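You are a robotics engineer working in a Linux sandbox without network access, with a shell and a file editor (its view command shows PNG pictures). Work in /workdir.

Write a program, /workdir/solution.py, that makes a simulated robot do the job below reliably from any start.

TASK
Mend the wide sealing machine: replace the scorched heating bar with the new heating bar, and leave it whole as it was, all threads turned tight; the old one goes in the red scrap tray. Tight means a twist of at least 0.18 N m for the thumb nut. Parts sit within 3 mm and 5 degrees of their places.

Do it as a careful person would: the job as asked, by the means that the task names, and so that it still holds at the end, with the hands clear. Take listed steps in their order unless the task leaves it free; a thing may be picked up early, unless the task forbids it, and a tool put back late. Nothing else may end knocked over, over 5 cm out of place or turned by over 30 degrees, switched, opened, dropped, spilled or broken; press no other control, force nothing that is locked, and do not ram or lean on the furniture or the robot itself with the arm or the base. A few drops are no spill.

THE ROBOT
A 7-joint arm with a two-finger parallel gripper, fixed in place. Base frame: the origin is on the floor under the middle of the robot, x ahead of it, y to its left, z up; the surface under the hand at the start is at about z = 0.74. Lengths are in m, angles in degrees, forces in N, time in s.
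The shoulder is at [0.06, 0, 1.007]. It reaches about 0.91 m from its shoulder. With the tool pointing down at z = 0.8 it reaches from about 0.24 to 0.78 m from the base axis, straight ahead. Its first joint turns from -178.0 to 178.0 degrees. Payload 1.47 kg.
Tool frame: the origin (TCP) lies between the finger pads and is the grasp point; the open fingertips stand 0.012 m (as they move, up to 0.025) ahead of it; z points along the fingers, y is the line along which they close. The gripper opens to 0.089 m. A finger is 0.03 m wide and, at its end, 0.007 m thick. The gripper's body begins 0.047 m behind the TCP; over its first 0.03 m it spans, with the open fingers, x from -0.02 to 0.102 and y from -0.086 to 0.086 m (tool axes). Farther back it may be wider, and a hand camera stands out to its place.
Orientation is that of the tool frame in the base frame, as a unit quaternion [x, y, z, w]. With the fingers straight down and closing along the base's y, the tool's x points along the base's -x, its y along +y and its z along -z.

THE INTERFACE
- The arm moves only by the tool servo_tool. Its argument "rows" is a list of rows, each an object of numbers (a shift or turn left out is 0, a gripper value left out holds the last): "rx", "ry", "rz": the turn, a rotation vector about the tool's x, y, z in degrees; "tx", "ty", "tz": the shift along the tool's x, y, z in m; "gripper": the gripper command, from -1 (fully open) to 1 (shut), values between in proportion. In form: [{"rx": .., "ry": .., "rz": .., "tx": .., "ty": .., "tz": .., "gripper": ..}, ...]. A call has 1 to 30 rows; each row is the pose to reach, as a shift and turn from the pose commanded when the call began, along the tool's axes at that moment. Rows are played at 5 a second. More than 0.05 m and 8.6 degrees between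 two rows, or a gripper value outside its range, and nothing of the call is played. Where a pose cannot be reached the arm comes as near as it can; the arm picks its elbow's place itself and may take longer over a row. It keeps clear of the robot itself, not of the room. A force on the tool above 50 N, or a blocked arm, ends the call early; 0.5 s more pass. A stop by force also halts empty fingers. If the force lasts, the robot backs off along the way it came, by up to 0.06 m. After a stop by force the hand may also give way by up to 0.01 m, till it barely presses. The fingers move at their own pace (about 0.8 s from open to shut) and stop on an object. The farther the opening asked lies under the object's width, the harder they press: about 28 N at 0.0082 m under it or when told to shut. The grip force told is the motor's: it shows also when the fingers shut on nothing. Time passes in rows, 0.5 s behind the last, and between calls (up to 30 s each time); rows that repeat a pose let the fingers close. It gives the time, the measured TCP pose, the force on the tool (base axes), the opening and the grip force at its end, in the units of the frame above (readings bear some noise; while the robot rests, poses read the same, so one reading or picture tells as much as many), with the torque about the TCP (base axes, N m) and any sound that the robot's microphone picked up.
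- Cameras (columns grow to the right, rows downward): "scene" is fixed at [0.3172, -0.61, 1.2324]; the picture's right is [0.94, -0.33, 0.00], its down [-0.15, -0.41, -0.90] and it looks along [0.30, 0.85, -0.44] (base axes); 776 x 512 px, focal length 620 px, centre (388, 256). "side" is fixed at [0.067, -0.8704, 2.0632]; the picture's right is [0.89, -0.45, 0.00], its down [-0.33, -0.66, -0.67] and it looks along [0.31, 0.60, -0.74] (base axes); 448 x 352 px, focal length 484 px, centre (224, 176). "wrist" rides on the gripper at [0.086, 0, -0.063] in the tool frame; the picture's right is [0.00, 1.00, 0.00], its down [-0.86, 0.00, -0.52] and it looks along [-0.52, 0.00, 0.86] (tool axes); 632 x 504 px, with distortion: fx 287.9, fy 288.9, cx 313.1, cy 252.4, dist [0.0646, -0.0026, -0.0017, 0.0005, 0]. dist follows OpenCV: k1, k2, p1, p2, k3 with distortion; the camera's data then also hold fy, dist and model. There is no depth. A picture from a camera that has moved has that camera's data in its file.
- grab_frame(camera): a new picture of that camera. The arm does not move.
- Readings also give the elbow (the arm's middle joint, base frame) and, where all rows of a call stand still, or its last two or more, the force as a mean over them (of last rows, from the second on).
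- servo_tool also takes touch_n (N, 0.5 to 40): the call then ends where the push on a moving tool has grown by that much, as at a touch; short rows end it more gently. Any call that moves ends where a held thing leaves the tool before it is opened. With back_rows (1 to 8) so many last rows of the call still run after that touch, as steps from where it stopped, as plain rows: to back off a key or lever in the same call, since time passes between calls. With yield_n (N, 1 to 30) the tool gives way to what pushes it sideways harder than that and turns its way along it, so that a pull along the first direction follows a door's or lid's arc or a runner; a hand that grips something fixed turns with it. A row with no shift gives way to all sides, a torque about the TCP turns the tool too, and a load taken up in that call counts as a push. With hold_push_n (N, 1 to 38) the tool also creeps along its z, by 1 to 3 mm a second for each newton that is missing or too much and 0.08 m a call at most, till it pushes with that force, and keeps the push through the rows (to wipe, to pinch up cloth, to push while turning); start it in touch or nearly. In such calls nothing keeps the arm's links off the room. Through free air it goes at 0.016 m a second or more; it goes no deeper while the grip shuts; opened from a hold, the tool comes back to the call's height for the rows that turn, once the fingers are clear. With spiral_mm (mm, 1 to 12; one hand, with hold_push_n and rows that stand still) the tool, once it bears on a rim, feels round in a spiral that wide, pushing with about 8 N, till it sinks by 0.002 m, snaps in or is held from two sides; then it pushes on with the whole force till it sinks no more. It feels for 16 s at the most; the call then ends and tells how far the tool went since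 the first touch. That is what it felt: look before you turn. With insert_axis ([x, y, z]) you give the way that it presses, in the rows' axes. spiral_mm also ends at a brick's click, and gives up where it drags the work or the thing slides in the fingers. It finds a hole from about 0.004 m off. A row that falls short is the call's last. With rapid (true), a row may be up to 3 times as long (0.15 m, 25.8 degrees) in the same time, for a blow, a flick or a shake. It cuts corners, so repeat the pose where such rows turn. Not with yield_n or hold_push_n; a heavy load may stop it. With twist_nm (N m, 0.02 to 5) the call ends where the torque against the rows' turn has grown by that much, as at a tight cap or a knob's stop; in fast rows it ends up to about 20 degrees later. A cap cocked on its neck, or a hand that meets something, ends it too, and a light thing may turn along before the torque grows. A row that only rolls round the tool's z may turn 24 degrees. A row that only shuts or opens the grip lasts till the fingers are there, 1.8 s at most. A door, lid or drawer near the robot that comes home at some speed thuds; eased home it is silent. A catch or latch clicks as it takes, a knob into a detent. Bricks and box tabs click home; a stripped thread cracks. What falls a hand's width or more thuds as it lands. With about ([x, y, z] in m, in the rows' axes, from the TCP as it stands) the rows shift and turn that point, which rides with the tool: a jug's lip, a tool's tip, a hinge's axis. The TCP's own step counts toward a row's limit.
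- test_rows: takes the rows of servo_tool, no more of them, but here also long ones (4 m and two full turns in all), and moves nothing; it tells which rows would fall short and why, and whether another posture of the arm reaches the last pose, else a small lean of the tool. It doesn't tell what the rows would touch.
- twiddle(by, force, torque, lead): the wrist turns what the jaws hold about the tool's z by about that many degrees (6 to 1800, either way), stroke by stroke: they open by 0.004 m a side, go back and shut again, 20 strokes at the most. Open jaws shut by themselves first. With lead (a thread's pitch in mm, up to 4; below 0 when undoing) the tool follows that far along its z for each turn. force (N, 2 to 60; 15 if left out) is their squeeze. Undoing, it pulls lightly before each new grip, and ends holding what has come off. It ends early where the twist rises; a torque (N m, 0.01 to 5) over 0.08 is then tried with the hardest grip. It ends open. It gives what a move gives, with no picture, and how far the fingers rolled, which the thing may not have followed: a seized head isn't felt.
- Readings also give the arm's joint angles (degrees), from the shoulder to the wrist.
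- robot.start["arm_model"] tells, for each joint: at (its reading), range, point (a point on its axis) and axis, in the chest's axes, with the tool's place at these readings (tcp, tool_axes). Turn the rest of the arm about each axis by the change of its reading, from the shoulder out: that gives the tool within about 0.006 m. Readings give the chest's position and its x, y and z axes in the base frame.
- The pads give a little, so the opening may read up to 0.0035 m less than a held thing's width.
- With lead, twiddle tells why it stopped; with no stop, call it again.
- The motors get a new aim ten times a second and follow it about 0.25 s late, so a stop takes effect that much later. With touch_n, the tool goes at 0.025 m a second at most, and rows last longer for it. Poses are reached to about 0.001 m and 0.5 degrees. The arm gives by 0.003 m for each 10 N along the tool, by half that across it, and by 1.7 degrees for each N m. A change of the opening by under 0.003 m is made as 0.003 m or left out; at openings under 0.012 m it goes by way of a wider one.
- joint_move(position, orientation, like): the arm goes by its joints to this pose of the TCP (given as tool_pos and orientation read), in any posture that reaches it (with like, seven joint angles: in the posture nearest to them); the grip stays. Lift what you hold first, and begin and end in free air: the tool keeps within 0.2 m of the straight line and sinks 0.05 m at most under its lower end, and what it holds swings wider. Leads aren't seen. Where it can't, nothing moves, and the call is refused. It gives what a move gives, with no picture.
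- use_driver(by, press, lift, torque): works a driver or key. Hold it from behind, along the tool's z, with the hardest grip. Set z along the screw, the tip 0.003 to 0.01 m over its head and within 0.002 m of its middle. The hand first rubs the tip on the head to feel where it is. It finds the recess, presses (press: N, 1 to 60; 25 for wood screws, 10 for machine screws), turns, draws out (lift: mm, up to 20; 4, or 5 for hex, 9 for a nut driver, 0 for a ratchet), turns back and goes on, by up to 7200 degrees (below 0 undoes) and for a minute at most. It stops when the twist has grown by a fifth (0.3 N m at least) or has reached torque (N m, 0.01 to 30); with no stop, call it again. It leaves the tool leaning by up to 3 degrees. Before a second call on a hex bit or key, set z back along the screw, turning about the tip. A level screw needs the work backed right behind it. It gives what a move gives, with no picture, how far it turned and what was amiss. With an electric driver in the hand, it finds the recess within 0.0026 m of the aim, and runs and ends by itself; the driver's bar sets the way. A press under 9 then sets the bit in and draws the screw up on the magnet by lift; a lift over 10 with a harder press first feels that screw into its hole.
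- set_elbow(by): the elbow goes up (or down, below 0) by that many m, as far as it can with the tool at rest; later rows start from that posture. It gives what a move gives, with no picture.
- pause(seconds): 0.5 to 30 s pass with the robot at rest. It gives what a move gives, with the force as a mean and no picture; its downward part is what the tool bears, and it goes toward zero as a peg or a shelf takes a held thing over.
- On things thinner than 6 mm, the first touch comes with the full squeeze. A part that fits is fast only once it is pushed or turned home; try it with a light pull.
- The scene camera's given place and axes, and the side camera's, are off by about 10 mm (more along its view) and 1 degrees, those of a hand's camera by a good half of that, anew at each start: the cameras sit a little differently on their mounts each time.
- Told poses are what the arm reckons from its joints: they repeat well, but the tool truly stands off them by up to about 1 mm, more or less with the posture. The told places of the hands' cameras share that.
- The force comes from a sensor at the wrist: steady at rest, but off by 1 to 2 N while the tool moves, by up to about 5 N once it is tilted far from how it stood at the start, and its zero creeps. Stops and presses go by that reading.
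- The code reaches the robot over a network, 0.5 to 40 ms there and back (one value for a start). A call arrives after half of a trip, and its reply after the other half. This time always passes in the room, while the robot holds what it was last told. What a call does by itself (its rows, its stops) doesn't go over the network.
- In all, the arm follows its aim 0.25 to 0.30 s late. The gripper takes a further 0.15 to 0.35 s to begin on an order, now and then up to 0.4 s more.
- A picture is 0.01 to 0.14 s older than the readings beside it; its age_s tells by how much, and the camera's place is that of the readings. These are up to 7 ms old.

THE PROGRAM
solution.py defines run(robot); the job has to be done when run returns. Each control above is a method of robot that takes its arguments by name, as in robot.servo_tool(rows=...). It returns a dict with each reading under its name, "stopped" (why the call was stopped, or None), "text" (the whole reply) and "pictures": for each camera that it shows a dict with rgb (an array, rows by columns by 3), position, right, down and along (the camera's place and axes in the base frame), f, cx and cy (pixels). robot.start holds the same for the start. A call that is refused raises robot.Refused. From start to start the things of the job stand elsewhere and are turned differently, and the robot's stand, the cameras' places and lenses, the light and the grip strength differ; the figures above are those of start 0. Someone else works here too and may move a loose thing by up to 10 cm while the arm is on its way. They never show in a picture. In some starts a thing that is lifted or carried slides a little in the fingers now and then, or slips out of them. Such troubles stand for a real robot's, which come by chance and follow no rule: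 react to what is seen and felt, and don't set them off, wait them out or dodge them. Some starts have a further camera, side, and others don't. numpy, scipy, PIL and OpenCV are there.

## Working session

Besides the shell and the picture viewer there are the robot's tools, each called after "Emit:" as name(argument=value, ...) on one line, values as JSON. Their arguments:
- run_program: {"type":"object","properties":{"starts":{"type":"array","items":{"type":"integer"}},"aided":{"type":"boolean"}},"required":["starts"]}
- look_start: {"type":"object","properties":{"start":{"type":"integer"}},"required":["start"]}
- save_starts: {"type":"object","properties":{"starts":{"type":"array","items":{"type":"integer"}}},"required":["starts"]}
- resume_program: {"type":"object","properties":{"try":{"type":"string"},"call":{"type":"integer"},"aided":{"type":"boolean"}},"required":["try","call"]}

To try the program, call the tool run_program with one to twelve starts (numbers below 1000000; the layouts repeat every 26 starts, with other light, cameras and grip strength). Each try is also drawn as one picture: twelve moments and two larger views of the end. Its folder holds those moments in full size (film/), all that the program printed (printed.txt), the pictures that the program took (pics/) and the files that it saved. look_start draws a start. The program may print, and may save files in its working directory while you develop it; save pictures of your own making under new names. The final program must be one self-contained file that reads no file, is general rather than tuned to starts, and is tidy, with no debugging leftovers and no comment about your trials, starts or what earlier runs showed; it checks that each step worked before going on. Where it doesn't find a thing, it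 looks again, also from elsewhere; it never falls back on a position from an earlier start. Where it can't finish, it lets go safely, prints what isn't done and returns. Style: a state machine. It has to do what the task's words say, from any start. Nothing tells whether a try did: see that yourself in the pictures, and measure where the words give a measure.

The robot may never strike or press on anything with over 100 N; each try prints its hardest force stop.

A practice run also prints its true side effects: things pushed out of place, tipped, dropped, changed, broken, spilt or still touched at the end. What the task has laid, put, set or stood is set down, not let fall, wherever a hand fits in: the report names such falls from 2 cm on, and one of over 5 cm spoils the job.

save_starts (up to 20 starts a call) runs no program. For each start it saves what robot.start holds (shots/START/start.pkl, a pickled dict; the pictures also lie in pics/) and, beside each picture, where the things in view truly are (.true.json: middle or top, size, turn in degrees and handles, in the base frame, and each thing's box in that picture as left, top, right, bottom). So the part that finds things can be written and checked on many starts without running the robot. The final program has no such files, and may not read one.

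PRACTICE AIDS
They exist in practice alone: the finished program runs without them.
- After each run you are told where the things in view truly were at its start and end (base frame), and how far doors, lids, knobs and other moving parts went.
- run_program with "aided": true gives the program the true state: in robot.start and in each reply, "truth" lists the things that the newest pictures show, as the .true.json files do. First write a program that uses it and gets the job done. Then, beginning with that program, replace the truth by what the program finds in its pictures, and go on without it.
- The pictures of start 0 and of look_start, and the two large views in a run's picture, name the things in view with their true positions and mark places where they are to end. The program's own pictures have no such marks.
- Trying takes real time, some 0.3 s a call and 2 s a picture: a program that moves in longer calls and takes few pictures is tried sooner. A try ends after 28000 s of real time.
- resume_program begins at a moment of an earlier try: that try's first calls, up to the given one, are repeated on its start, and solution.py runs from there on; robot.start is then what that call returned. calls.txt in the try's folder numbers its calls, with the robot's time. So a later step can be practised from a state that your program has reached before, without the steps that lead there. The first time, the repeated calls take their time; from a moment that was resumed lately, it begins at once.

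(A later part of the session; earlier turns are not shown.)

View /workdir/v/card.png

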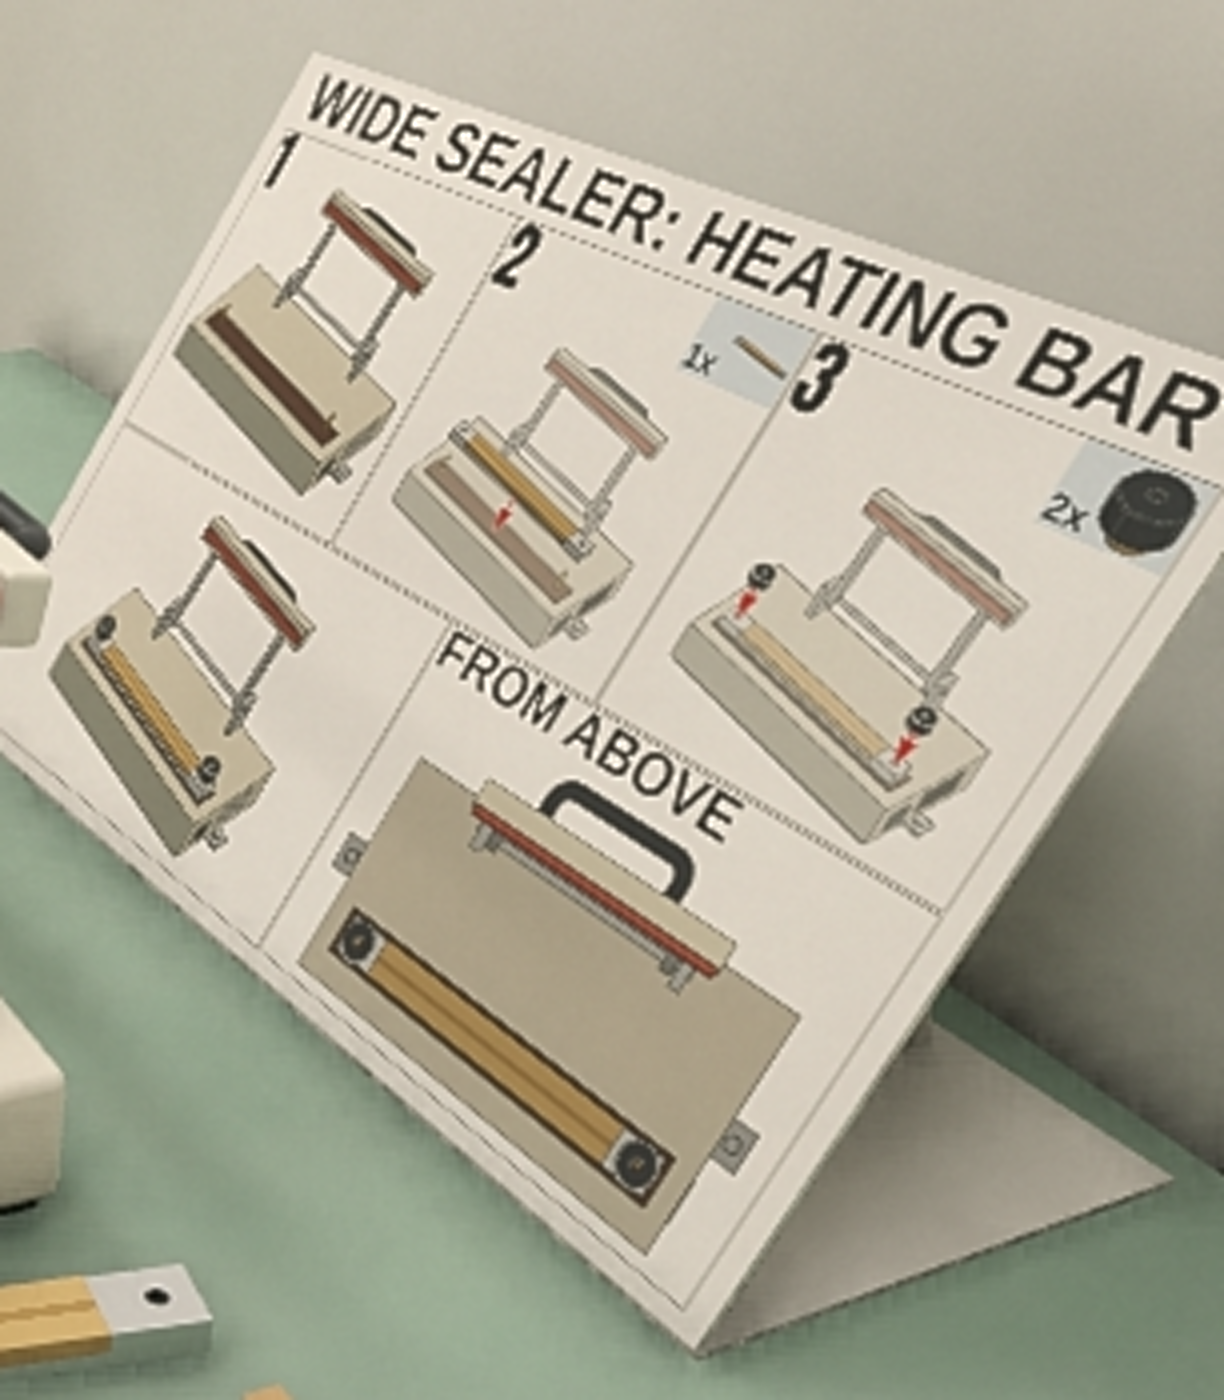

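View /workdir/v/mach.png

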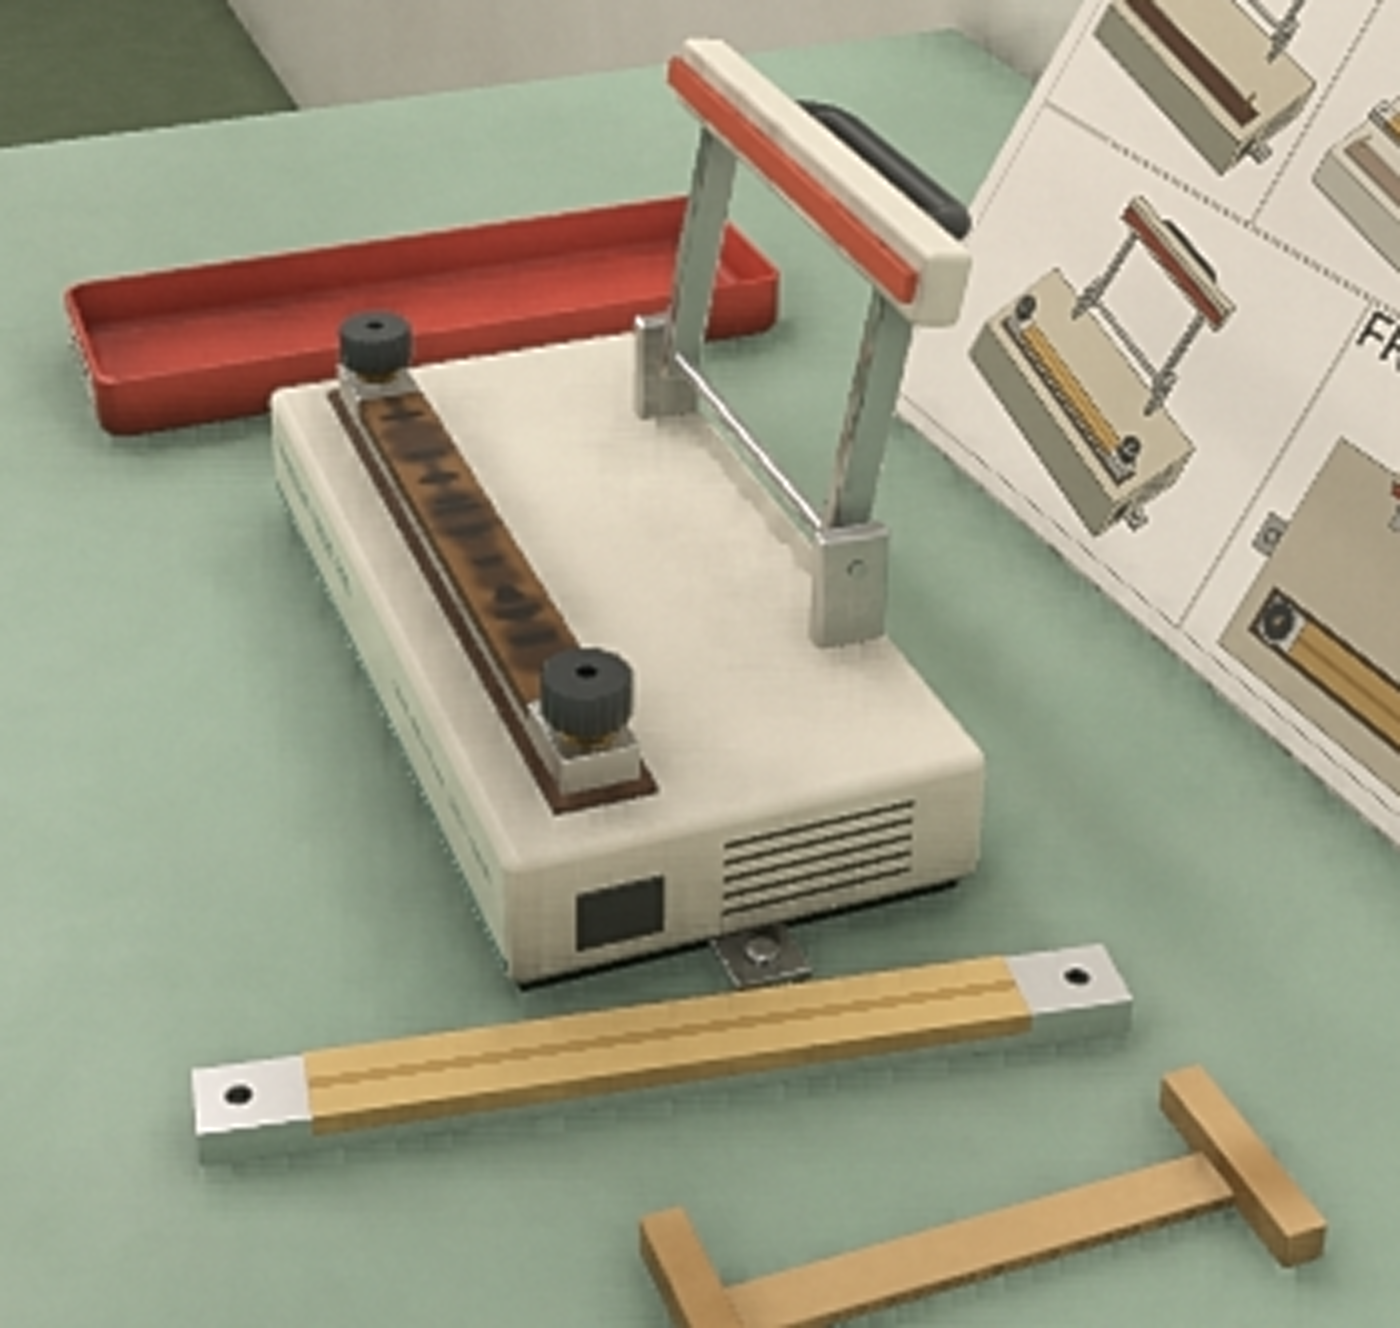

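View /workdir/v/scene0.png

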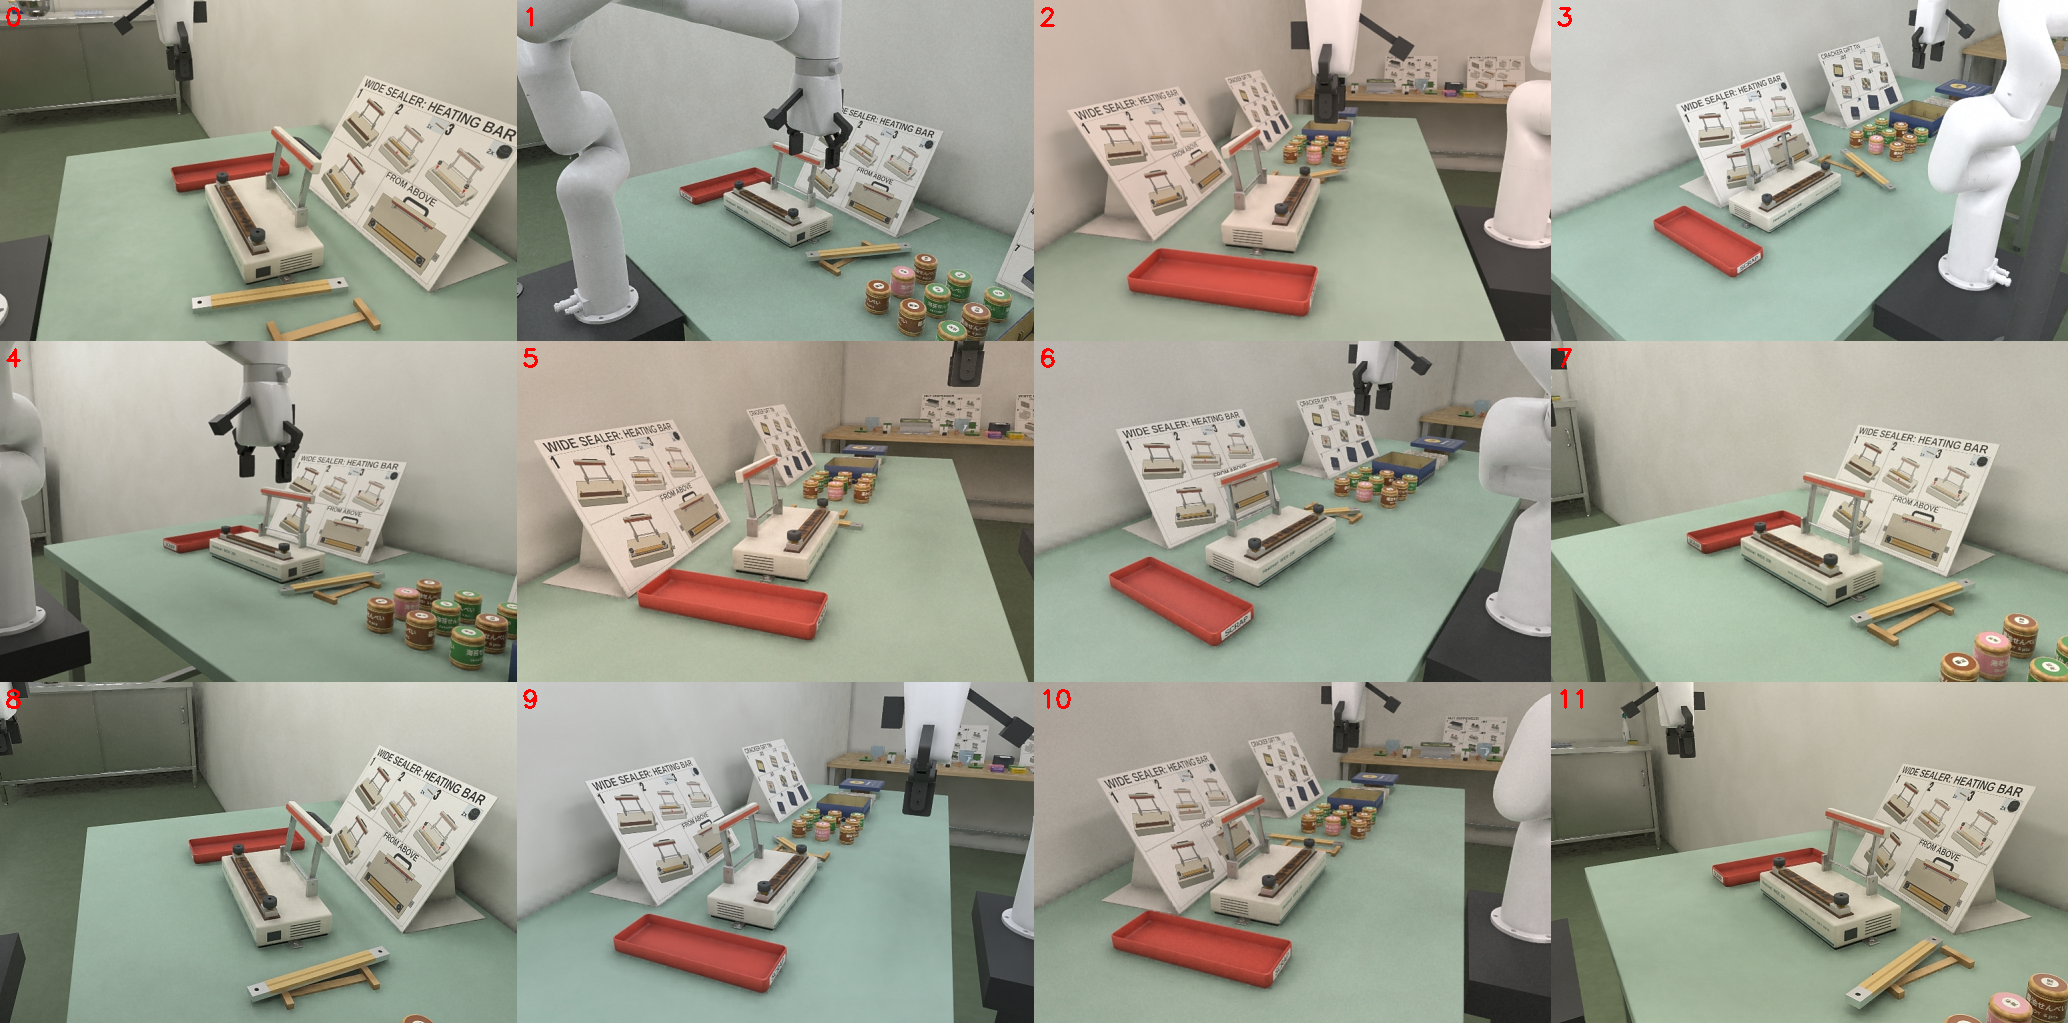

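View /workdir/v/scene1.png

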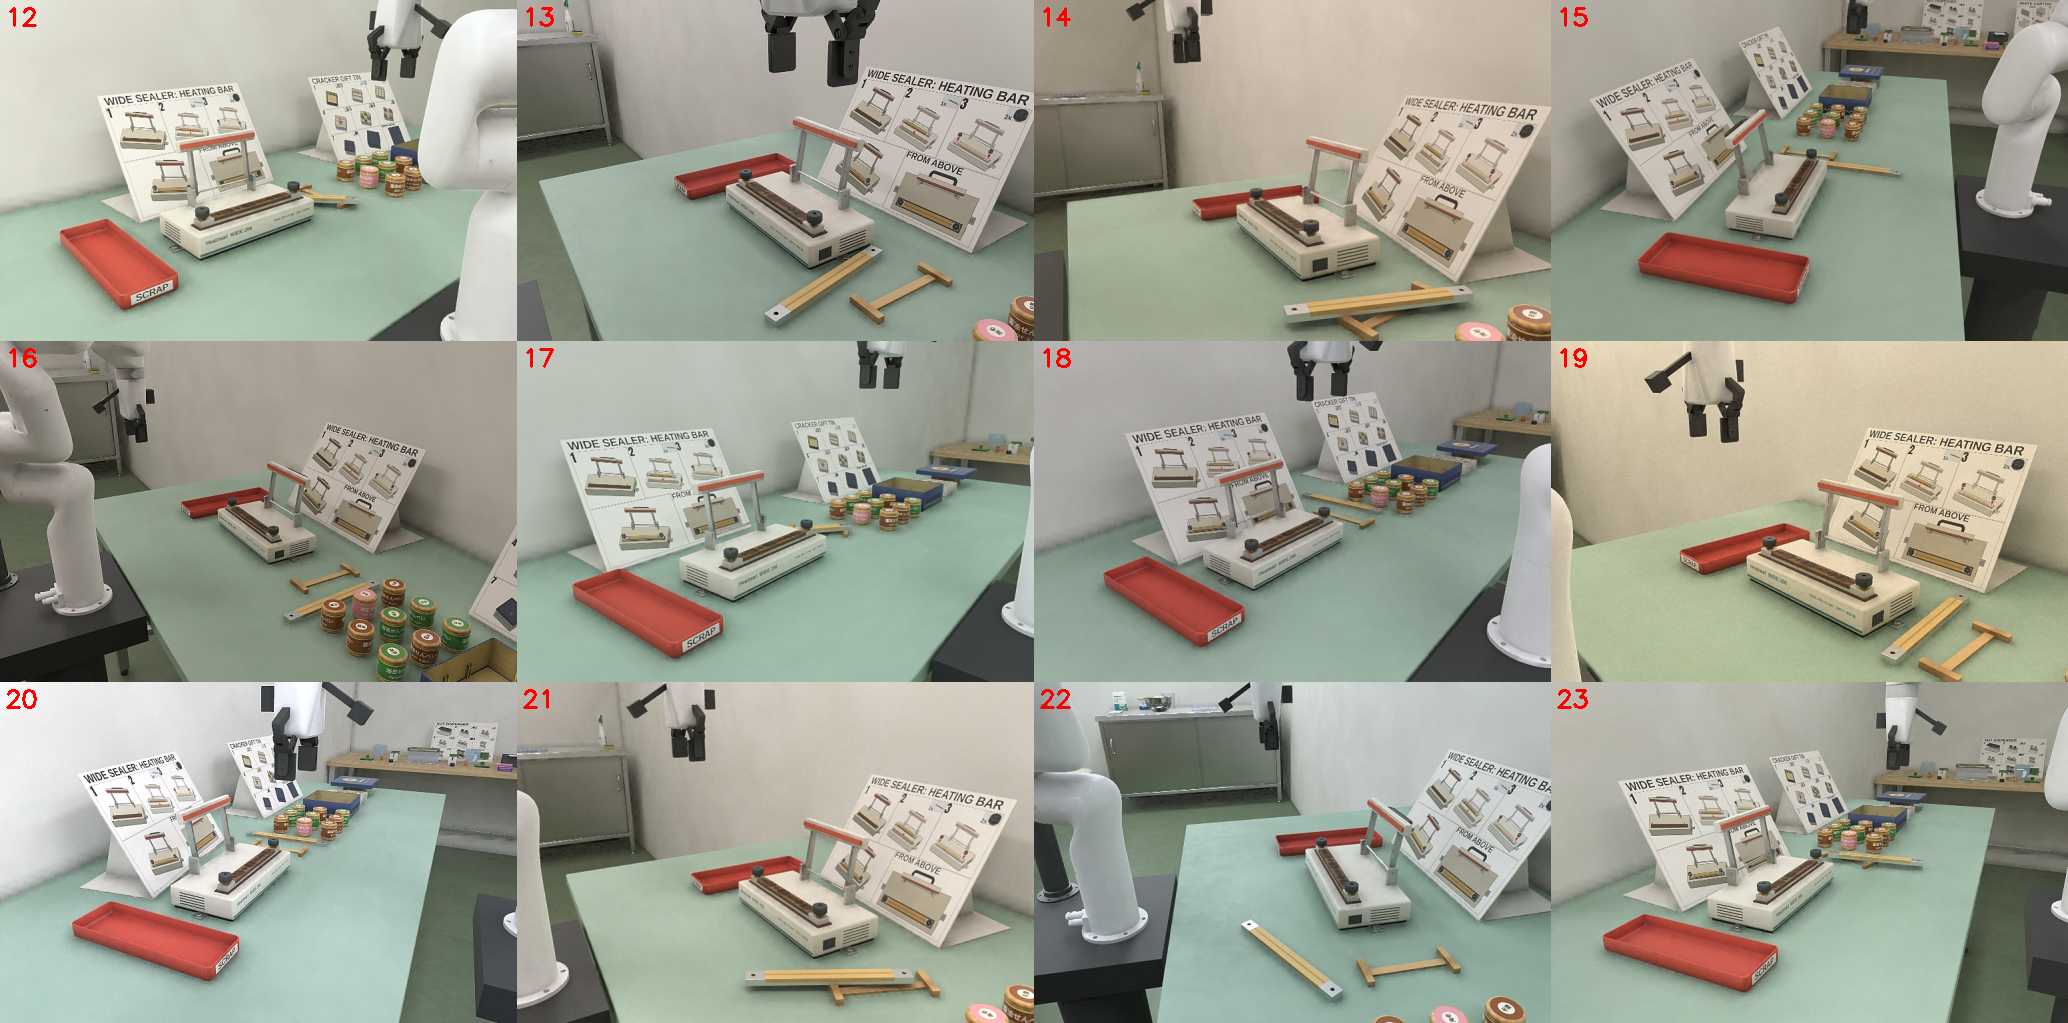

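View /workdir/v/wrist0.png

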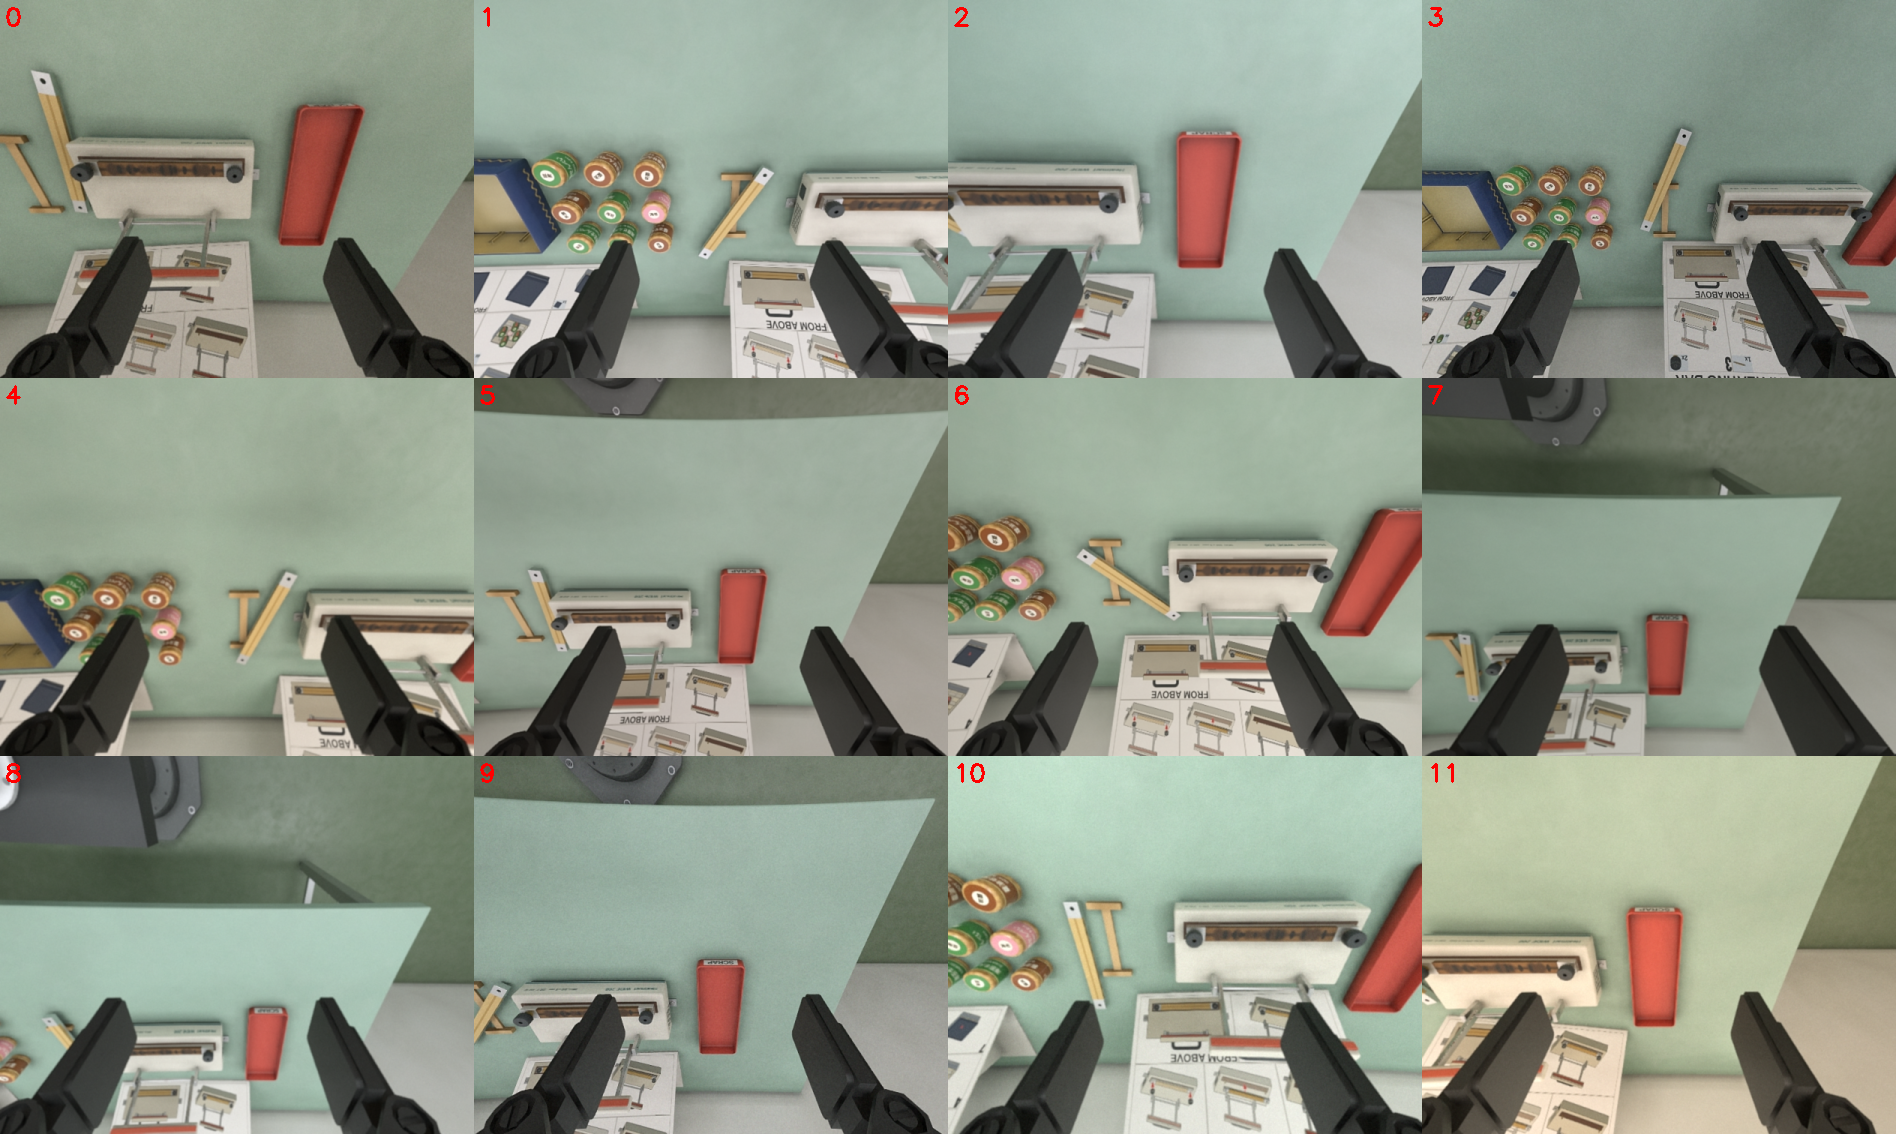

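```bash
cd /workdir; cat > explib.py <<'E'
import numpy as np, pickle, time
from scipy.spatial.transform import Rotation as Rot
def down(yaw):
    return Rot.from_euler('z',yaw,degrees=True).as_matrix()@np.diag([-1.,1.,-1.])
def gcmd(w): return float(np.clip(1-2*w/0.089,-1,1))
class Arm:
    def __init__(s,robot):
        s.r=robot; s.last=robot.start; s.log=[]
    @property
    def p(s): return np.array(s.last['tool_pos'],float)
    @property
    def R(s): return Rot.from_quat(s.last['orientation']).as_matrix()
    def call(s,name,tag='',show=False,**kw):
        s.last=getattr(s.r,name)(**kw)
        L=s.last
        if show: print(name,tag,L['text'].replace('\n',' | '))
        s.log.append((name,tag,L))
        return L
    def brief(s,tag=''):
        L=s.last
        print(tag,'t',L['time_s'],L['tool_pos'],np.round(Rot.from_matrix(s.R@down(0).T).as_rotvec(degrees=True),2),'F',L['ft_force'],'T',L['ft_torque'],'w',L['grip_width'],L['finger_force'],L['stopped'],list(L.get('pictures',{})))
    def move(s,p,R=None,grip=None,step=0.04,hold=0,tag='',show=False,**kw):
        R=s.R if R is None else R
        d=s.R.T@(np.array(p)-s.p); rv=Rot.from_matrix(s.R.T@R).as_rotvec(degrees=True)
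        n=int(max(1,np.ceil(np.linalg.norm(d)/step),np.ceil(np.linalg.norm(rv)/8)))
        rows=[]
        for i in list(range(1,n+1))+[n]*hold:
            f=i/n
            row=dict(zip(('tx','ty','tz','rx','ry','rz'),map(float,np.r_[d*f,rv*f])))
            if grip is not None: row['gripper']=grip
            rows.append(row)
        return s.call('servo_tool',tag,show,rows=rows,**kw)
    def grip(s,g,**kw):
        return s.call('servo_tool',rows=[{'gripper':g}],**kw)
    def shot(s,tag='',cam='wrist'):
        return s.call('grab_frame',tag,camera=cam)
    def truth(s,name):
        return [t for t in s.last.get('truth',[]) if t['name']==name]
    def save(s): pickle.dump([e for e in s.log if e[2].get('pictures')],open('log.pkl','wb'))
E
cat > e1.py <<'E'
def run(robot):
    a=Arm(robot)
    print([k for k in robot.start], dir(robot))
    nuts=sorted([np.array(t['centre']) for t in a.truth('thumb nut')],key=lambda c:c[1])
    c=(nuts[0]+nuts[1])/2
    a.move(c+[0,0,0.2],down(0),show=True); a.brief()
    a.shot('mid'); a.brief(); print(a.last.keys())
    for yaw in (0,45,90,-45,-90):
        a.move(nuts[0]+[0,0,0.13],down(yaw)); a.brief(); a.shot('n0')
    a.move(nuts[0]+[0,0,0.13],down(0))
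    a.move(nuts[0]+[0,0,0.06],down(0),grip=gcmd(0.045)); a.brief(); a.shot('n0')
    a.move(nuts[0]+[0,0,0.018],down(0),step=0.02); a.brief(); a.shot('n0'); a.shot('s','scene')
    for i in range(4):
        a.call('twiddle',show=True,by=-360,lead=-1.0,force=30,torque=1.0)
        a.shot('n0'); print(a.truth('thumb nut'))
    a.shot('s','scene')
    a.save()
E
cat explib.py e1.py > solution.py
```

```text
(no output)
```

Emit:
run_program(starts=[0], aided=true)

```text
start 0: the program crashed; ended at 1 s after 2 calls; force stops 0; side effects: none; picture: runs/003_start0/film.png
truly, at the start (base frame, m): new heating bar middle [0.53, -0.106, 0.746], turned -8.0 degrees; thumb nut middle [0.53, 0.198, 0.817], turned -90.0 degrees; thumb nut middle [0.53, -0.038, 0.817], turned -90.0 degrees; scorched heating bar middle [0.53, 0.08, 0.801], turned -90.0 degrees; scrap tray top [0.59, 0.35, 0.744], turned -90.0 degrees; press bar middle [0.649, 0.08, 0.908], turned to 100.0 degrees (shut 0.0, open 100.0); red scrap tray middle [0.59, 0.35, 0.754], turned -90.0 degrees
truly, at the end (base frame, m): new heating bar middle [0.53, -0.106, 0.746], turned -8.0 degrees; thumb nut middle [0.53, 0.198, 0.817], turned -90.0 degrees; thumb nut middle [0.53, -0.038, 0.817], turned -90.0 degrees; scorched heating bar middle [0.53, 0.08, 0.801], turned -90.0 degrees; scrap tray top [0.59, 0.35, 0.744], turned -90.0 degrees; press bar middle [0.649, 0.08, 0.908], turned to 100.0 degrees (shut 0.0, open 100.0); leaflet middle [0.861, 0.031, 0.873], turned -86.0 degrees; red scrap tray middle [0.59, 0.35, 0.754], turned -90.0 degrees; bar rest middle [0.58, -0.195, 0.746], turned 0.0 degrees
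truly, parts that move: press bar turns from 0 (shut) to 100 (open) degrees: 100 at the start, 100 to 100 on the way, 100 at the end
['stopped', 'text', 'time_s', 'tool_pos', 'orientation', 'ft_force', 'ft_torque', 'grip_width', 'finger_force', 'joint angles', 'elbow', 'chest position', 'chest axes', 'truth', 'pictures', 'arm_model'] ['Refused', '__class__', '__delattr__', '__dict__', '__dir__', '__doc__', '__eq__', '__firstlineno__', '__format__', '__ge__', '__getattr__', '__getattribute__', '__getstate__', '__gt__', '__hash__', '__init__', '__init_subclass__', '__le__', '__lt__', '__module__', '__ne__', '__new__', '__reduce__', '__reduce_ex__', '__repr__', '__setattr__', '__sizeof__', '__static_attributes__', '__str__', '__subclasshook__', '__weakref__', '_answer', '_n', 'start']
servo_tool  time_s: 1.4 | tool_pos: [0.5305, 0.0794, 1.0171] | orientation: [-0.001, 1.0, 0.001, 0.0] | ft_force: [0.2, -0.1, 0.4] | ft_torque: [0.01, 0.02, -0.01] | grip_width: 0.0887 | finger_force: 0.1 | joint angles: [26.5, -0.1, -17.0, 108.8, 0.0, 71.4, -170.5] | elbow: [0.1111, 0.0079, 1.3] | joints allow a turn about the tool's z of: [340.0, 0.0] | chest position: [0.0001, 0.0, 1.0069] | chest axes: [[1.0, 0.0, 0.0], [0.0, 1.0, 0.0], [0.0, 0.0, 1.0]]
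 t 1.4 [0.5305, 0.0794, 1.0171] [0.11 0.   0.11] F [0.2, -0.1, 0.4] T [0.01, 0.02, -0.01] w 0.0887 0.1 None []
Traceback (most recent call last):
  File "solution.py", line 46, in run
    a.shot('mid'); a.brief(); print(a.last.keys())
                   ~~~~~~~^^
  File "solution.py", line 21, in brief
    print(tag,'t',L['time_s'],L['tool_pos'],np.round(Rot.from_matrix(s.R@down(0).T).as_rotvec(degrees=True),2),'F',L['ft_force'],'T',L['ft_torque'],'w',L['grip_width'],L['finger_force'],L['stopped'],list(L.get('pictures',{})))
                  ~^^^^^^^^^^
KeyError: 'time_s'
```

```bash
cd /workdir; cat > explib.py <<'E'
import numpy as np, pickle, time
from scipy.spatial.transform import Rotation as Rot
def down(yaw):
    return Rot.from_euler('z',yaw,degrees=True).as_matrix()@np.diag([-1.,1.,-1.])
def gcmd(w): return float(np.clip(1-2*w/0.089,-1,1))
class Arm:
    def __init__(s,robot):
        s.r=robot; s.last=robot.start; s.log=[]; s.tr=robot.start.get('truth',[])
    @property
    def p(s): return np.array(s.last['tool_pos'],float)
    @property
    def R(s): return Rot.from_quat(s.last['orientation']).as_matrix()
    @property
    def yaw(s):
        y=np.degrees(np.arctan2(-s.R[1,0],-s.R[0,0]))
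        g=180+np.degrees(np.arctan2(s.p[1],s.p[0]-0.06))-s.last['joint angles'][6]
        return y+360*np.round((g-y)/360)
    def call(s,name,tag='',show=False,**kw):
        L=s.last=getattr(s.r,name)(**kw)
        if show: print(name,tag,L['text'].replace('\n',' | '))
        return L
    def brief(s,tag=''):
        L=s.last
        print(tag,'t',L['time_s'],L['tool_pos'],'yaw %.2f'%s.yaw,np.round(np.degrees(s.R[:2,2]),2),'j7',L['joint angles'][6],'F',L['ft_force'],'T',L['ft_torque'],'w',L['grip_width'],L['finger_force'],L['stopped'])
    def move(s,p,yaw=None,grip=None,step=0.04,hold=0,tag='',show=False,**kw):
        y0=s.yaw; yaw=y0 if yaw is None else yaw
        d=s.R.T@(np.array(p)-s.p)
        n=int(max(1,np.ceil(np.linalg.norm(d)/step),np.ceil(abs(yaw-y0)/8)))
        if n+hold>30:
            s.move((s.p+p)/2,(y0+yaw)/2,grip,step); return s.move(p,yaw,grip,step,hold,tag,show,**kw)
        rows=[]
        for i in list(range(1,n+1))+[n]*hold:
            f=i/n
            rv=Rot.from_matrix(s.R.T@down(y0+f*(yaw-y0))).as_rotvec(degrees=True)
            row=dict(zip(('tx','ty','tz','rx','ry','rz'),map(float,np.r_[d*f,rv])))
            if grip is not None: row['gripper']=grip
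            rows.append(row)
        return s.call('servo_tool',tag,show,rows=rows,**kw)
    def grip(s,g,**kw):
        return s.call('servo_tool',rows=[{'gripper':g}],**kw)
    def shot(s,tag='',cam='wrist'):
        L=s.r.grab_frame(camera=cam); s.tr=L.get('truth',s.tr)
        s.log.append((tag,cam,L['pictures'][cam],{k:v for k,v in s.last.items() if k!='pictures'},L.get('truth')))
        return L
    def truth(s,name):
        return [t for t in s.tr if t['name']==name]
    def save(s): pickle.dump(s.log,open('log.pkl','wb'))
E
cat > e1.py <<'E'
def run(robot):
    a=Arm(robot)
    nuts=sorted([np.array(t['centre']) for t in a.truth('thumb nut')],key=lambda c:c[1])
    c=(nuts[0]+nuts[1])/2
    a.move(c+[0,0,0.2],270); a.brief()
    L=a.shot('mid'); print({k:v for k,v in L.items() if k not in('pictures','truth')})
    for yaw in (270,225,180,135,90,45):
        a.move(nuts[0]+[0,0,0.15],yaw); a.brief(); a.shot('n0')
    a.move(nuts[0]+[0,0,0.06],45,grip=gcmd(0.045)); a.brief(); a.shot('n0')
    a.move(nuts[0]+[0,0,0.018],45,step=0.02); a.brief(); a.shot('n0'); a.shot('s','scene')
    for i in range(5):
        a.call('twiddle',show=True,by=-360,lead=-1.0,force=30,torque=1.0); a.brief()
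        a.shot('n0'); print(a.truth('thumb nut'))
    a.shot('s','scene')
    a.save()
E
cat explib.py e1.py > solution.py
```

```text
(no output)
```

Emit:
run_program(starts=[0], aided=true)

```text
start 0: the program ran to its end; ended at 192 s after 30 calls; force stops 0; side effects: none; picture: runs/004_start0/film.png
truly, at the start (base frame, m): new heating bar middle [0.53, -0.106, 0.746], turned -8.0 degrees; thumb nut middle [0.53, 0.198, 0.817], turned -90.0 degrees; thumb nut middle [0.53, -0.038, 0.817], turned -90.0 degrees; scorched heating bar middle [0.53, 0.08, 0.801], turned -90.0 degrees; scrap tray top [0.59, 0.35, 0.744], turned -90.0 degrees; press bar middle [0.649, 0.08, 0.908], turned to 100.0 degrees (shut 0.0, open 100.0); red scrap tray middle [0.59, 0.35, 0.754], turned -90.0 degrees
truly, at the end (base frame, m): new heating bar middle [0.53, -0.106, 0.746], turned -8.0 degrees; thumb nut middle [0.53, 0.198, 0.817], turned -90.0 degrees; thumb nut middle [0.53, -0.038, 0.822], turned -83.0 degrees; scorched heating bar middle [0.53, 0.08, 0.801], turned -90.0 degrees; scrap tray top [0.59, 0.35, 0.744], turned -90.0 degrees; press bar middle [0.649, 0.08, 0.908], turned to 100.0 degrees (shut 0.0, open 100.0); bar rest middle [0.58, -0.195, 0.746], turned 0.0 degrees; shrimp cracker pack middle [0.56, -0.353, 0.767], turned 95.0 degrees; soy cracker pack middle [0.479, -0.353, 0.767], turned -16.0 degrees; leaflet middle [0.861, 0.031, 0.873], turned -86.0 degrees; soy cracker pack middle [0.641, -0.353, 0.767], turned -154.0 degrees; red scrap tray middle [0.59, 0.35, 0.754], turned -90.0 degrees; seaweed cracker pack middle [0.56, -0.434, 0.767], turned 58.0 degrees; soy cracker pack middle [0.479, -0.434, 0.767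], turned -53.0 degrees; seaweed cracker pack middle [0.641, -0.434, 0.767], turned 169.0 degrees
truly, parts that move: press bar turns from 0 (shut) to 100 (open) degrees: 100 at the start, 100 to 100 on the way, 100 at the end
.44] | ft_torque: [-0.08, 0.04, -0.01] | grip_width: 0.0391 | finger_force: 0.1 | joint angles: [-6.4, 10.5, 2.1, 127.2, -1.6, 41.8, -54.8] | elbow: [0.1641, -0.0099, 1.2859] | chest position: [0.0001, 0.0, 1.0069] | chest axes: [[1.0, 0.0, 0.0], [0.0, 1.0, 0.0], [0.0, 0.0, 1.0]] | fingers rolled: -360.0 | strokes: 4
 t 122.1 [0.5299, -0.0375, 0.8386] yaw 231.59 [ 0.61 -0.73] j7 -54.8 F [0.3, 0.5, 0.5] T [-0.08, 0.04, -0.01] w 0.0391 0.1 None
[{'name': 'thumb nut', 'centre': [0.53, 0.198, 0.817], 'size': [0.027, 0.027, 0.02], 'yaw': -90.0, 'tilt': 0, 'foot_top_z': [0.807, 0.827]}, {'name': 'thumb nut', 'centre': [0.53, -0.038, 0.82], 'size': [0.027, 0.027, 0.02], 'yaw': -84.0, 'tilt': 0, 'foot_top_z': [0.81, 0.83]}]
twiddle  time_s: 157.6 | tool_pos: [0.5302, -0.0376, 0.84] | orientation: [0.899, 0.438, 0.003, 0.006] | ft_force: [-0.2, 0.0, 0.8] | mean force: [-0.24, -0.06, 0.84] | ft_torque: [0.01, -0.03, 0.0] | grip_width: 0.0391 | finger_force: 0.0 | joint angles: [-6.9, 10.4, 2.5, 127.0, -1.2, 42.0, -55.4] | elbow: [0.1641, -0.0099, 1.2859] | chest position: [0.0001, 0.0, 1.0069] | chest axes: [[1.0, 0.0, 0.0], [0.0, 1.0, 0.0], [0.0, 0.0, 1.0]] | fingers rolled: -360.0 | strokes: 4
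 t 157.6 [0.5302, -0.0376, 0.84] yaw 231.95 [ 0.61 -0.47] j7 -55.4 F [-0.2, 0.0, 0.8] T [0.01, -0.03, 0.0] w 0.0391 0.0 None
[{'name': 'thumb nut', 'centre': [0.53, 0.198, 0.817], 'size': [0.027, 0.027, 0.02], 'yaw': -90.0, 'tilt': 0, 'foot_top_z': [0.807, 0.827]}, {'name': 'thumb nut', 'centre': [0.53, -0.038, 0.821], 'size': [0.027, 0.027, 0.02], 'yaw': -84.0, 'tilt': 0, 'foot_top_z': [0.811, 0.831]}]
twiddle  time_s: 192.0 | tool_pos: [0.5301, -0.0374, 0.8411] | orientation: [0.899, 0.438, 0.011, 0.004] | ft_force: [0.0, -0.2, 1.2] | mean force: [0.09, -0.1, 0.97] | ft_torque: [0.04, -0.01, -0.01] | grip_width: 0.0391 | finger_force: 0.1 | joint angles: [-7.6, 9.8, 3.0, 127.8, -0.5, 41.0, -56.1] | elbow: [0.1612, -0.011, 1.2871] | chest position: [0.0001, 0.0, 1.0069] | chest axes: [[1.0, 0.0, 0.0], [0.0, 1.0, 0.0], [0.0, 0.0, 1.0]] | fingers rolled: -360.0 | strokes: 4
 t 192.0 [0.5301, -0.0374, 0.8411] yaw 231.96 [1.33 0.14] j7 -56.1 F [0.0, -0.2, 1.2] T [0.04, -0.01, -0.01] w 0.0391 0.1 None
[{'name': 'thumb nut', 'centre': [0.53, 0.198, 0.817], 'size': [0.027, 0.027, 0.02], 'yaw': -90.0, 'tilt': 0, 'foot_top_z': [0.807, 0.827]}, {'name': 'thumb nut', 'centre': [0.53, -0.038, 0.822], 'size': [0.027, 0.027, 0.02], 'yaw': -83.0, 'tilt': 0, 'foot_top_z': [0.812, 0.832]}]
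```

```bash
cd /workdir; ls runs/004_start0 runs/004_start0/*/ | head -80; cut -c1-420 runs/004_start0/printed.txt | head -20; cat runs/004_start0/calls.txt | cut -c1-150 | head -40
```

```text
runs/004_start0:
calls.txt
film
film.png
log.pkl
pics
printed.txt
solution.py

runs/004_start0/film/:
00_0s.png
01_6s.png
02_12s.png
03_16s.png
04_61s.png
05_86s.png
06_86s.png
07_122s.png
08_158s.png
09_192s.png
10_192s.png
11_192s.png

runs/004_start0/pics/:
000_scene.json
000_scene.png
000_side.json
000_side.png
000_wrist.json
000_wrist.png
002_wrist.json
002_wrist.png
004_wrist.json
004_wrist.png
007_wrist.json
007_wrist.png
009_wrist.json
009_wrist.png
011_wrist.json
011_wrist.png
014_wrist.json
014_wrist.png
016_wrist.json
016_wrist.png
018_wrist.json
018_wrist.png
020_wrist.json
020_wrist.png
021_scene.json
021_scene.png
024_wrist.json
024_wrist.png
027_wrist.json
027_wrist.png
030_wrist.json
030_wrist.png
033_wrist.json
033_wrist.png
036_wrist.json
036_wrist.png
037_scene.json
037_scene.png
 t 3.0 [0.5303, 0.0794, 1.0168] yaw 270.00 [-0.16  0.  ] j7 -80.4 F [0.3, -0.5, 0.3] T [0.08, 0.05, 0.0] w 0.0887 0.0 None
{'stopped': None, 'text': 'taken', 'taken': ''}
 t 4.4 [0.5296, -0.0381, 0.9668] yaw 270.00 [-0.24  0.08] j7 -94.9 F [0.4, 0.2, 0.3] T [-0.03, 0.05, 0.0] w 0.0887 0.1 None
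 t 6.2 [0.5301, -0.0374, 0.9668] yaw 224.77 [ 0.09 -0.21] j7 -49.3 F [-0.1, -0.3, 0.3] T [0.05, 0.0, 0.0] w 0.0887 0.1 None
 t 8.0 [0.5297, -0.0385, 0.9675] yaw 180.23 [0.34 0.  ] j7 -5.0 F [0.2, 0.0, 0.3] T [0.0, 0.02, 0.0] w 0.0887 0.0 None
 t 9.8 [0.5301, -0.038, 0.9671] yaw 134.61 [-0.06  0.15] j7 40.4 F [0.1, -0.1, 0.2] T [0.03, 0.01, 0.0] w 0.0887 0.1 None
 t 11.6 [0.5298, -0.0376, 0.9671] yaw 90.32 [-0.16 -0.  ] j7 84.9 F [0.3, 0.0, 0.2] T [0.0, 0.05, 0.0] w 0.0887 0.1 None
 t 13.3 [0.53, -0.0378, 0.967] yaw 44.67 [ 0.13 -0.32] j7 130.8 F [0.0, -0.3, 0.3] T [0.05, 0.01, 0.01] w 0.0887 0.2 None
 t 14.5 [0.5305, -0.038, 0.877] yaw 45.03 [-0.13  0.32] j7 127.8 F [0.3, -0.1, 0.4] T [0.02, 0.04, 0.01] w 0.0452 0.1 None
 t 15.7 [0.5295, -0.0378, 0.8343] yaw 45.18 [-0.02 -0.26] j7 125.7 F [0.1, 0.1, 0.3] T [0.0, 0.02, 0.01] w 0.0452 0.0 None
twiddle  time_s: 60.8 | tool_pos: [0.5297, -0.0378, 0.8361] | orientation: [-0.436, 0.9, -0.005, -0.001] | ft_force: [0.4, 0.1, 0.5] | mean force: [0.25, 0.01, 0.33] | ft_torque: [0.0, 0.05, -0.01] | grip_width: 0.0592 | finger_force: 0.1 | joint angles: [13.3, 11.5, -18.0, 126.9, 4.3, 42.0, 120.8] | elbow: [0.1678, 0.009, 1.2838] | chest position: [0.0001, 0.0, 1.0069] | chest axes: [[1.0, 0.0, 0.0], [0.0, 1.0, 0.0]
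 t 60.8 [0.5297, -0.0378, 0.8361] yaw 51.69 [ 0.15 -0.57] j7 120.8 F [0.4, 0.1, 0.5] T [0.0, 0.05, -0.01] w 0.0592 0.1 None
[{'name': 'thumb nut', 'centre': [0.53, 0.198, 0.817], 'size': [0.027, 0.027, 0.02], 'yaw': -90.0, 'tilt': 0, 'foot_top_z': [0.807, 0.827]}, {'name': 'thumb nut', 'centre': [0.53, -0.038, 0.818], 'size': [0.027, 0.027, 0.02], 'yaw': -83.0, 'tilt': 0, 'foot_top_z': [0.808, 0.828]}]
twiddle  time_s: 86.1 | tool_pos: [0.53, -0.0375, 0.8372] | orientation: [0.901, 0.434, 0.0, 0.01] | ft_force: [0.1, 0.1, 0.7] | mean force: [-0.1, 0.05, 0.68] | ft_torque: [-0.01, 0.01, 0.0] | grip_width: 0.0391 | finger_force: 0.1 | joint angles: [-5.6, 10.7, 1.4, 127.2, -1.8, 41.6, -54.3] | elbow: [0.1661, -0.009, 1.2851] | chest position: [0.0001, 0.0, 1.0069] | chest axes: [[1.0, 0.0, 0.0], [0.0, 1.0, 0.0], [0.0
 t 86.1 [0.53, -0.0375, 0.8372] yaw 231.43 [ 0.5  -1.03] j7 -54.3 F [0.1, 0.1, 0.7] T [-0.01, 0.01, 0.0] w 0.0391 0.1 None
[{'name': 'thumb nut', 'centre': [0.53, 0.198, 0.817], 'size': [0.027, 0.027, 0.02], 'yaw': -90.0, 'tilt': 0, 'foot_top_z': [0.807, 0.827]}, {'name': 'thumb nut', 'centre': [0.53, -0.038, 0.819], 'size': [0.027, 0.027, 0.02], 'yaw': -87.0, 'tilt': 0, 'foot_top_z': [0.809, 0.829]}]
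twiddle  time_s: 122.1 | tool_pos: [0.5299, -0.0375, 0.8386] | orientation: [0.9, 0.435, 0.002, 0.008] | ft_force: [0.3, 0.5, 0.5] | mean force: [0.26, 0.31, 0.44] | ft_torque: [-0.08, 0.04, -0.01] | grip_width: 0.0391 | finger_force: 0.1 | joint angles: [-6.4, 10.5, 2.1, 127.2, -1.6, 41.8, -54.8] | elbow: [0.1641, -0.0099, 1.2859] | chest position: [0.0001, 0.0, 1.0069] | chest axes: [[1.0, 0.0, 0.0], [0.0, 1.0, 0.0
 t 122.1 [0.5299, -0.0375, 0.8386] yaw 231.59 [ 0.61 -0.73] j7 -54.8 F [0.3, 0.5, 0.5] T [-0.08, 0.04, -0.01] w 0.0391 0.1 None
[{'name': 'thumb nut', 'centre': [0.53, 0.198, 0.817], 'size': [0.027, 0.027, 0.02], 'yaw': -90.0, 'tilt': 0, 'foot_top_z': [0.807, 0.827]}, {'name': 'thumb nut', 'centre': [0.53, -0.038, 0.82], 'size': [0.027, 0.027, 0.02], 'yaw': -84.0, 'tilt': 0, 'foot_top_z': [0.81, 0.83]}]
twiddle  time_s: 157.6 | tool_pos: [0.5302, -0.0376, 0.84] | orientation: [0.899, 0.438, 0.003, 0.006] | ft_force: [-0.2, 0.0, 0.8] | mean force: [-0.24, -0.06, 0.84] | ft_torque: [0.01, -0.03, 0.0] | grip_width: 0.0391 | finger_force: 0.0 | joint angles: [-6.9, 10.4, 2.5, 127.0, -1.2, 42.0, -55.4] | elbow: [0.1641, -0.0099, 1.2859] | chest position: [0.0001, 0.0, 1.0069] | chest axes: [[1.0, 0.0, 0.0], [0.0, 1.0, 0.
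1 3.0 s servo_tool
2 3.0 s grab_frame
3 4.4 s servo_tool
4 4.4 s grab_frame
5 6.2 s servo_tool
6 6.2 s grab_frame
7 8.0 s servo_tool
8 8.0 s grab_frame
9 9.8 s servo_tool
10 9.8 s grab_frame
11 11.6 s servo_tool
12 11.6 s grab_frame
13 13.3 s servo_tool
14 13.4 s grab_frame
15 14.5 s servo_tool
16 14.6 s grab_frame
17 15.7 s servo_tool
18 15.8 s grab_frame
19 15.8 s grab_frame
20 60.8 s twiddle
21 60.8 s grab_frame
22 86.1 s twiddle
23 86.1 s grab_frame
24 122.1 s twiddle
25 122.1 s grab_frame
26 157.6 s twiddle
27 157.6 s grab_frame
28 192.0 s twiddle
29 192.0 s grab_frame
30 192.1 s grab_frame
```

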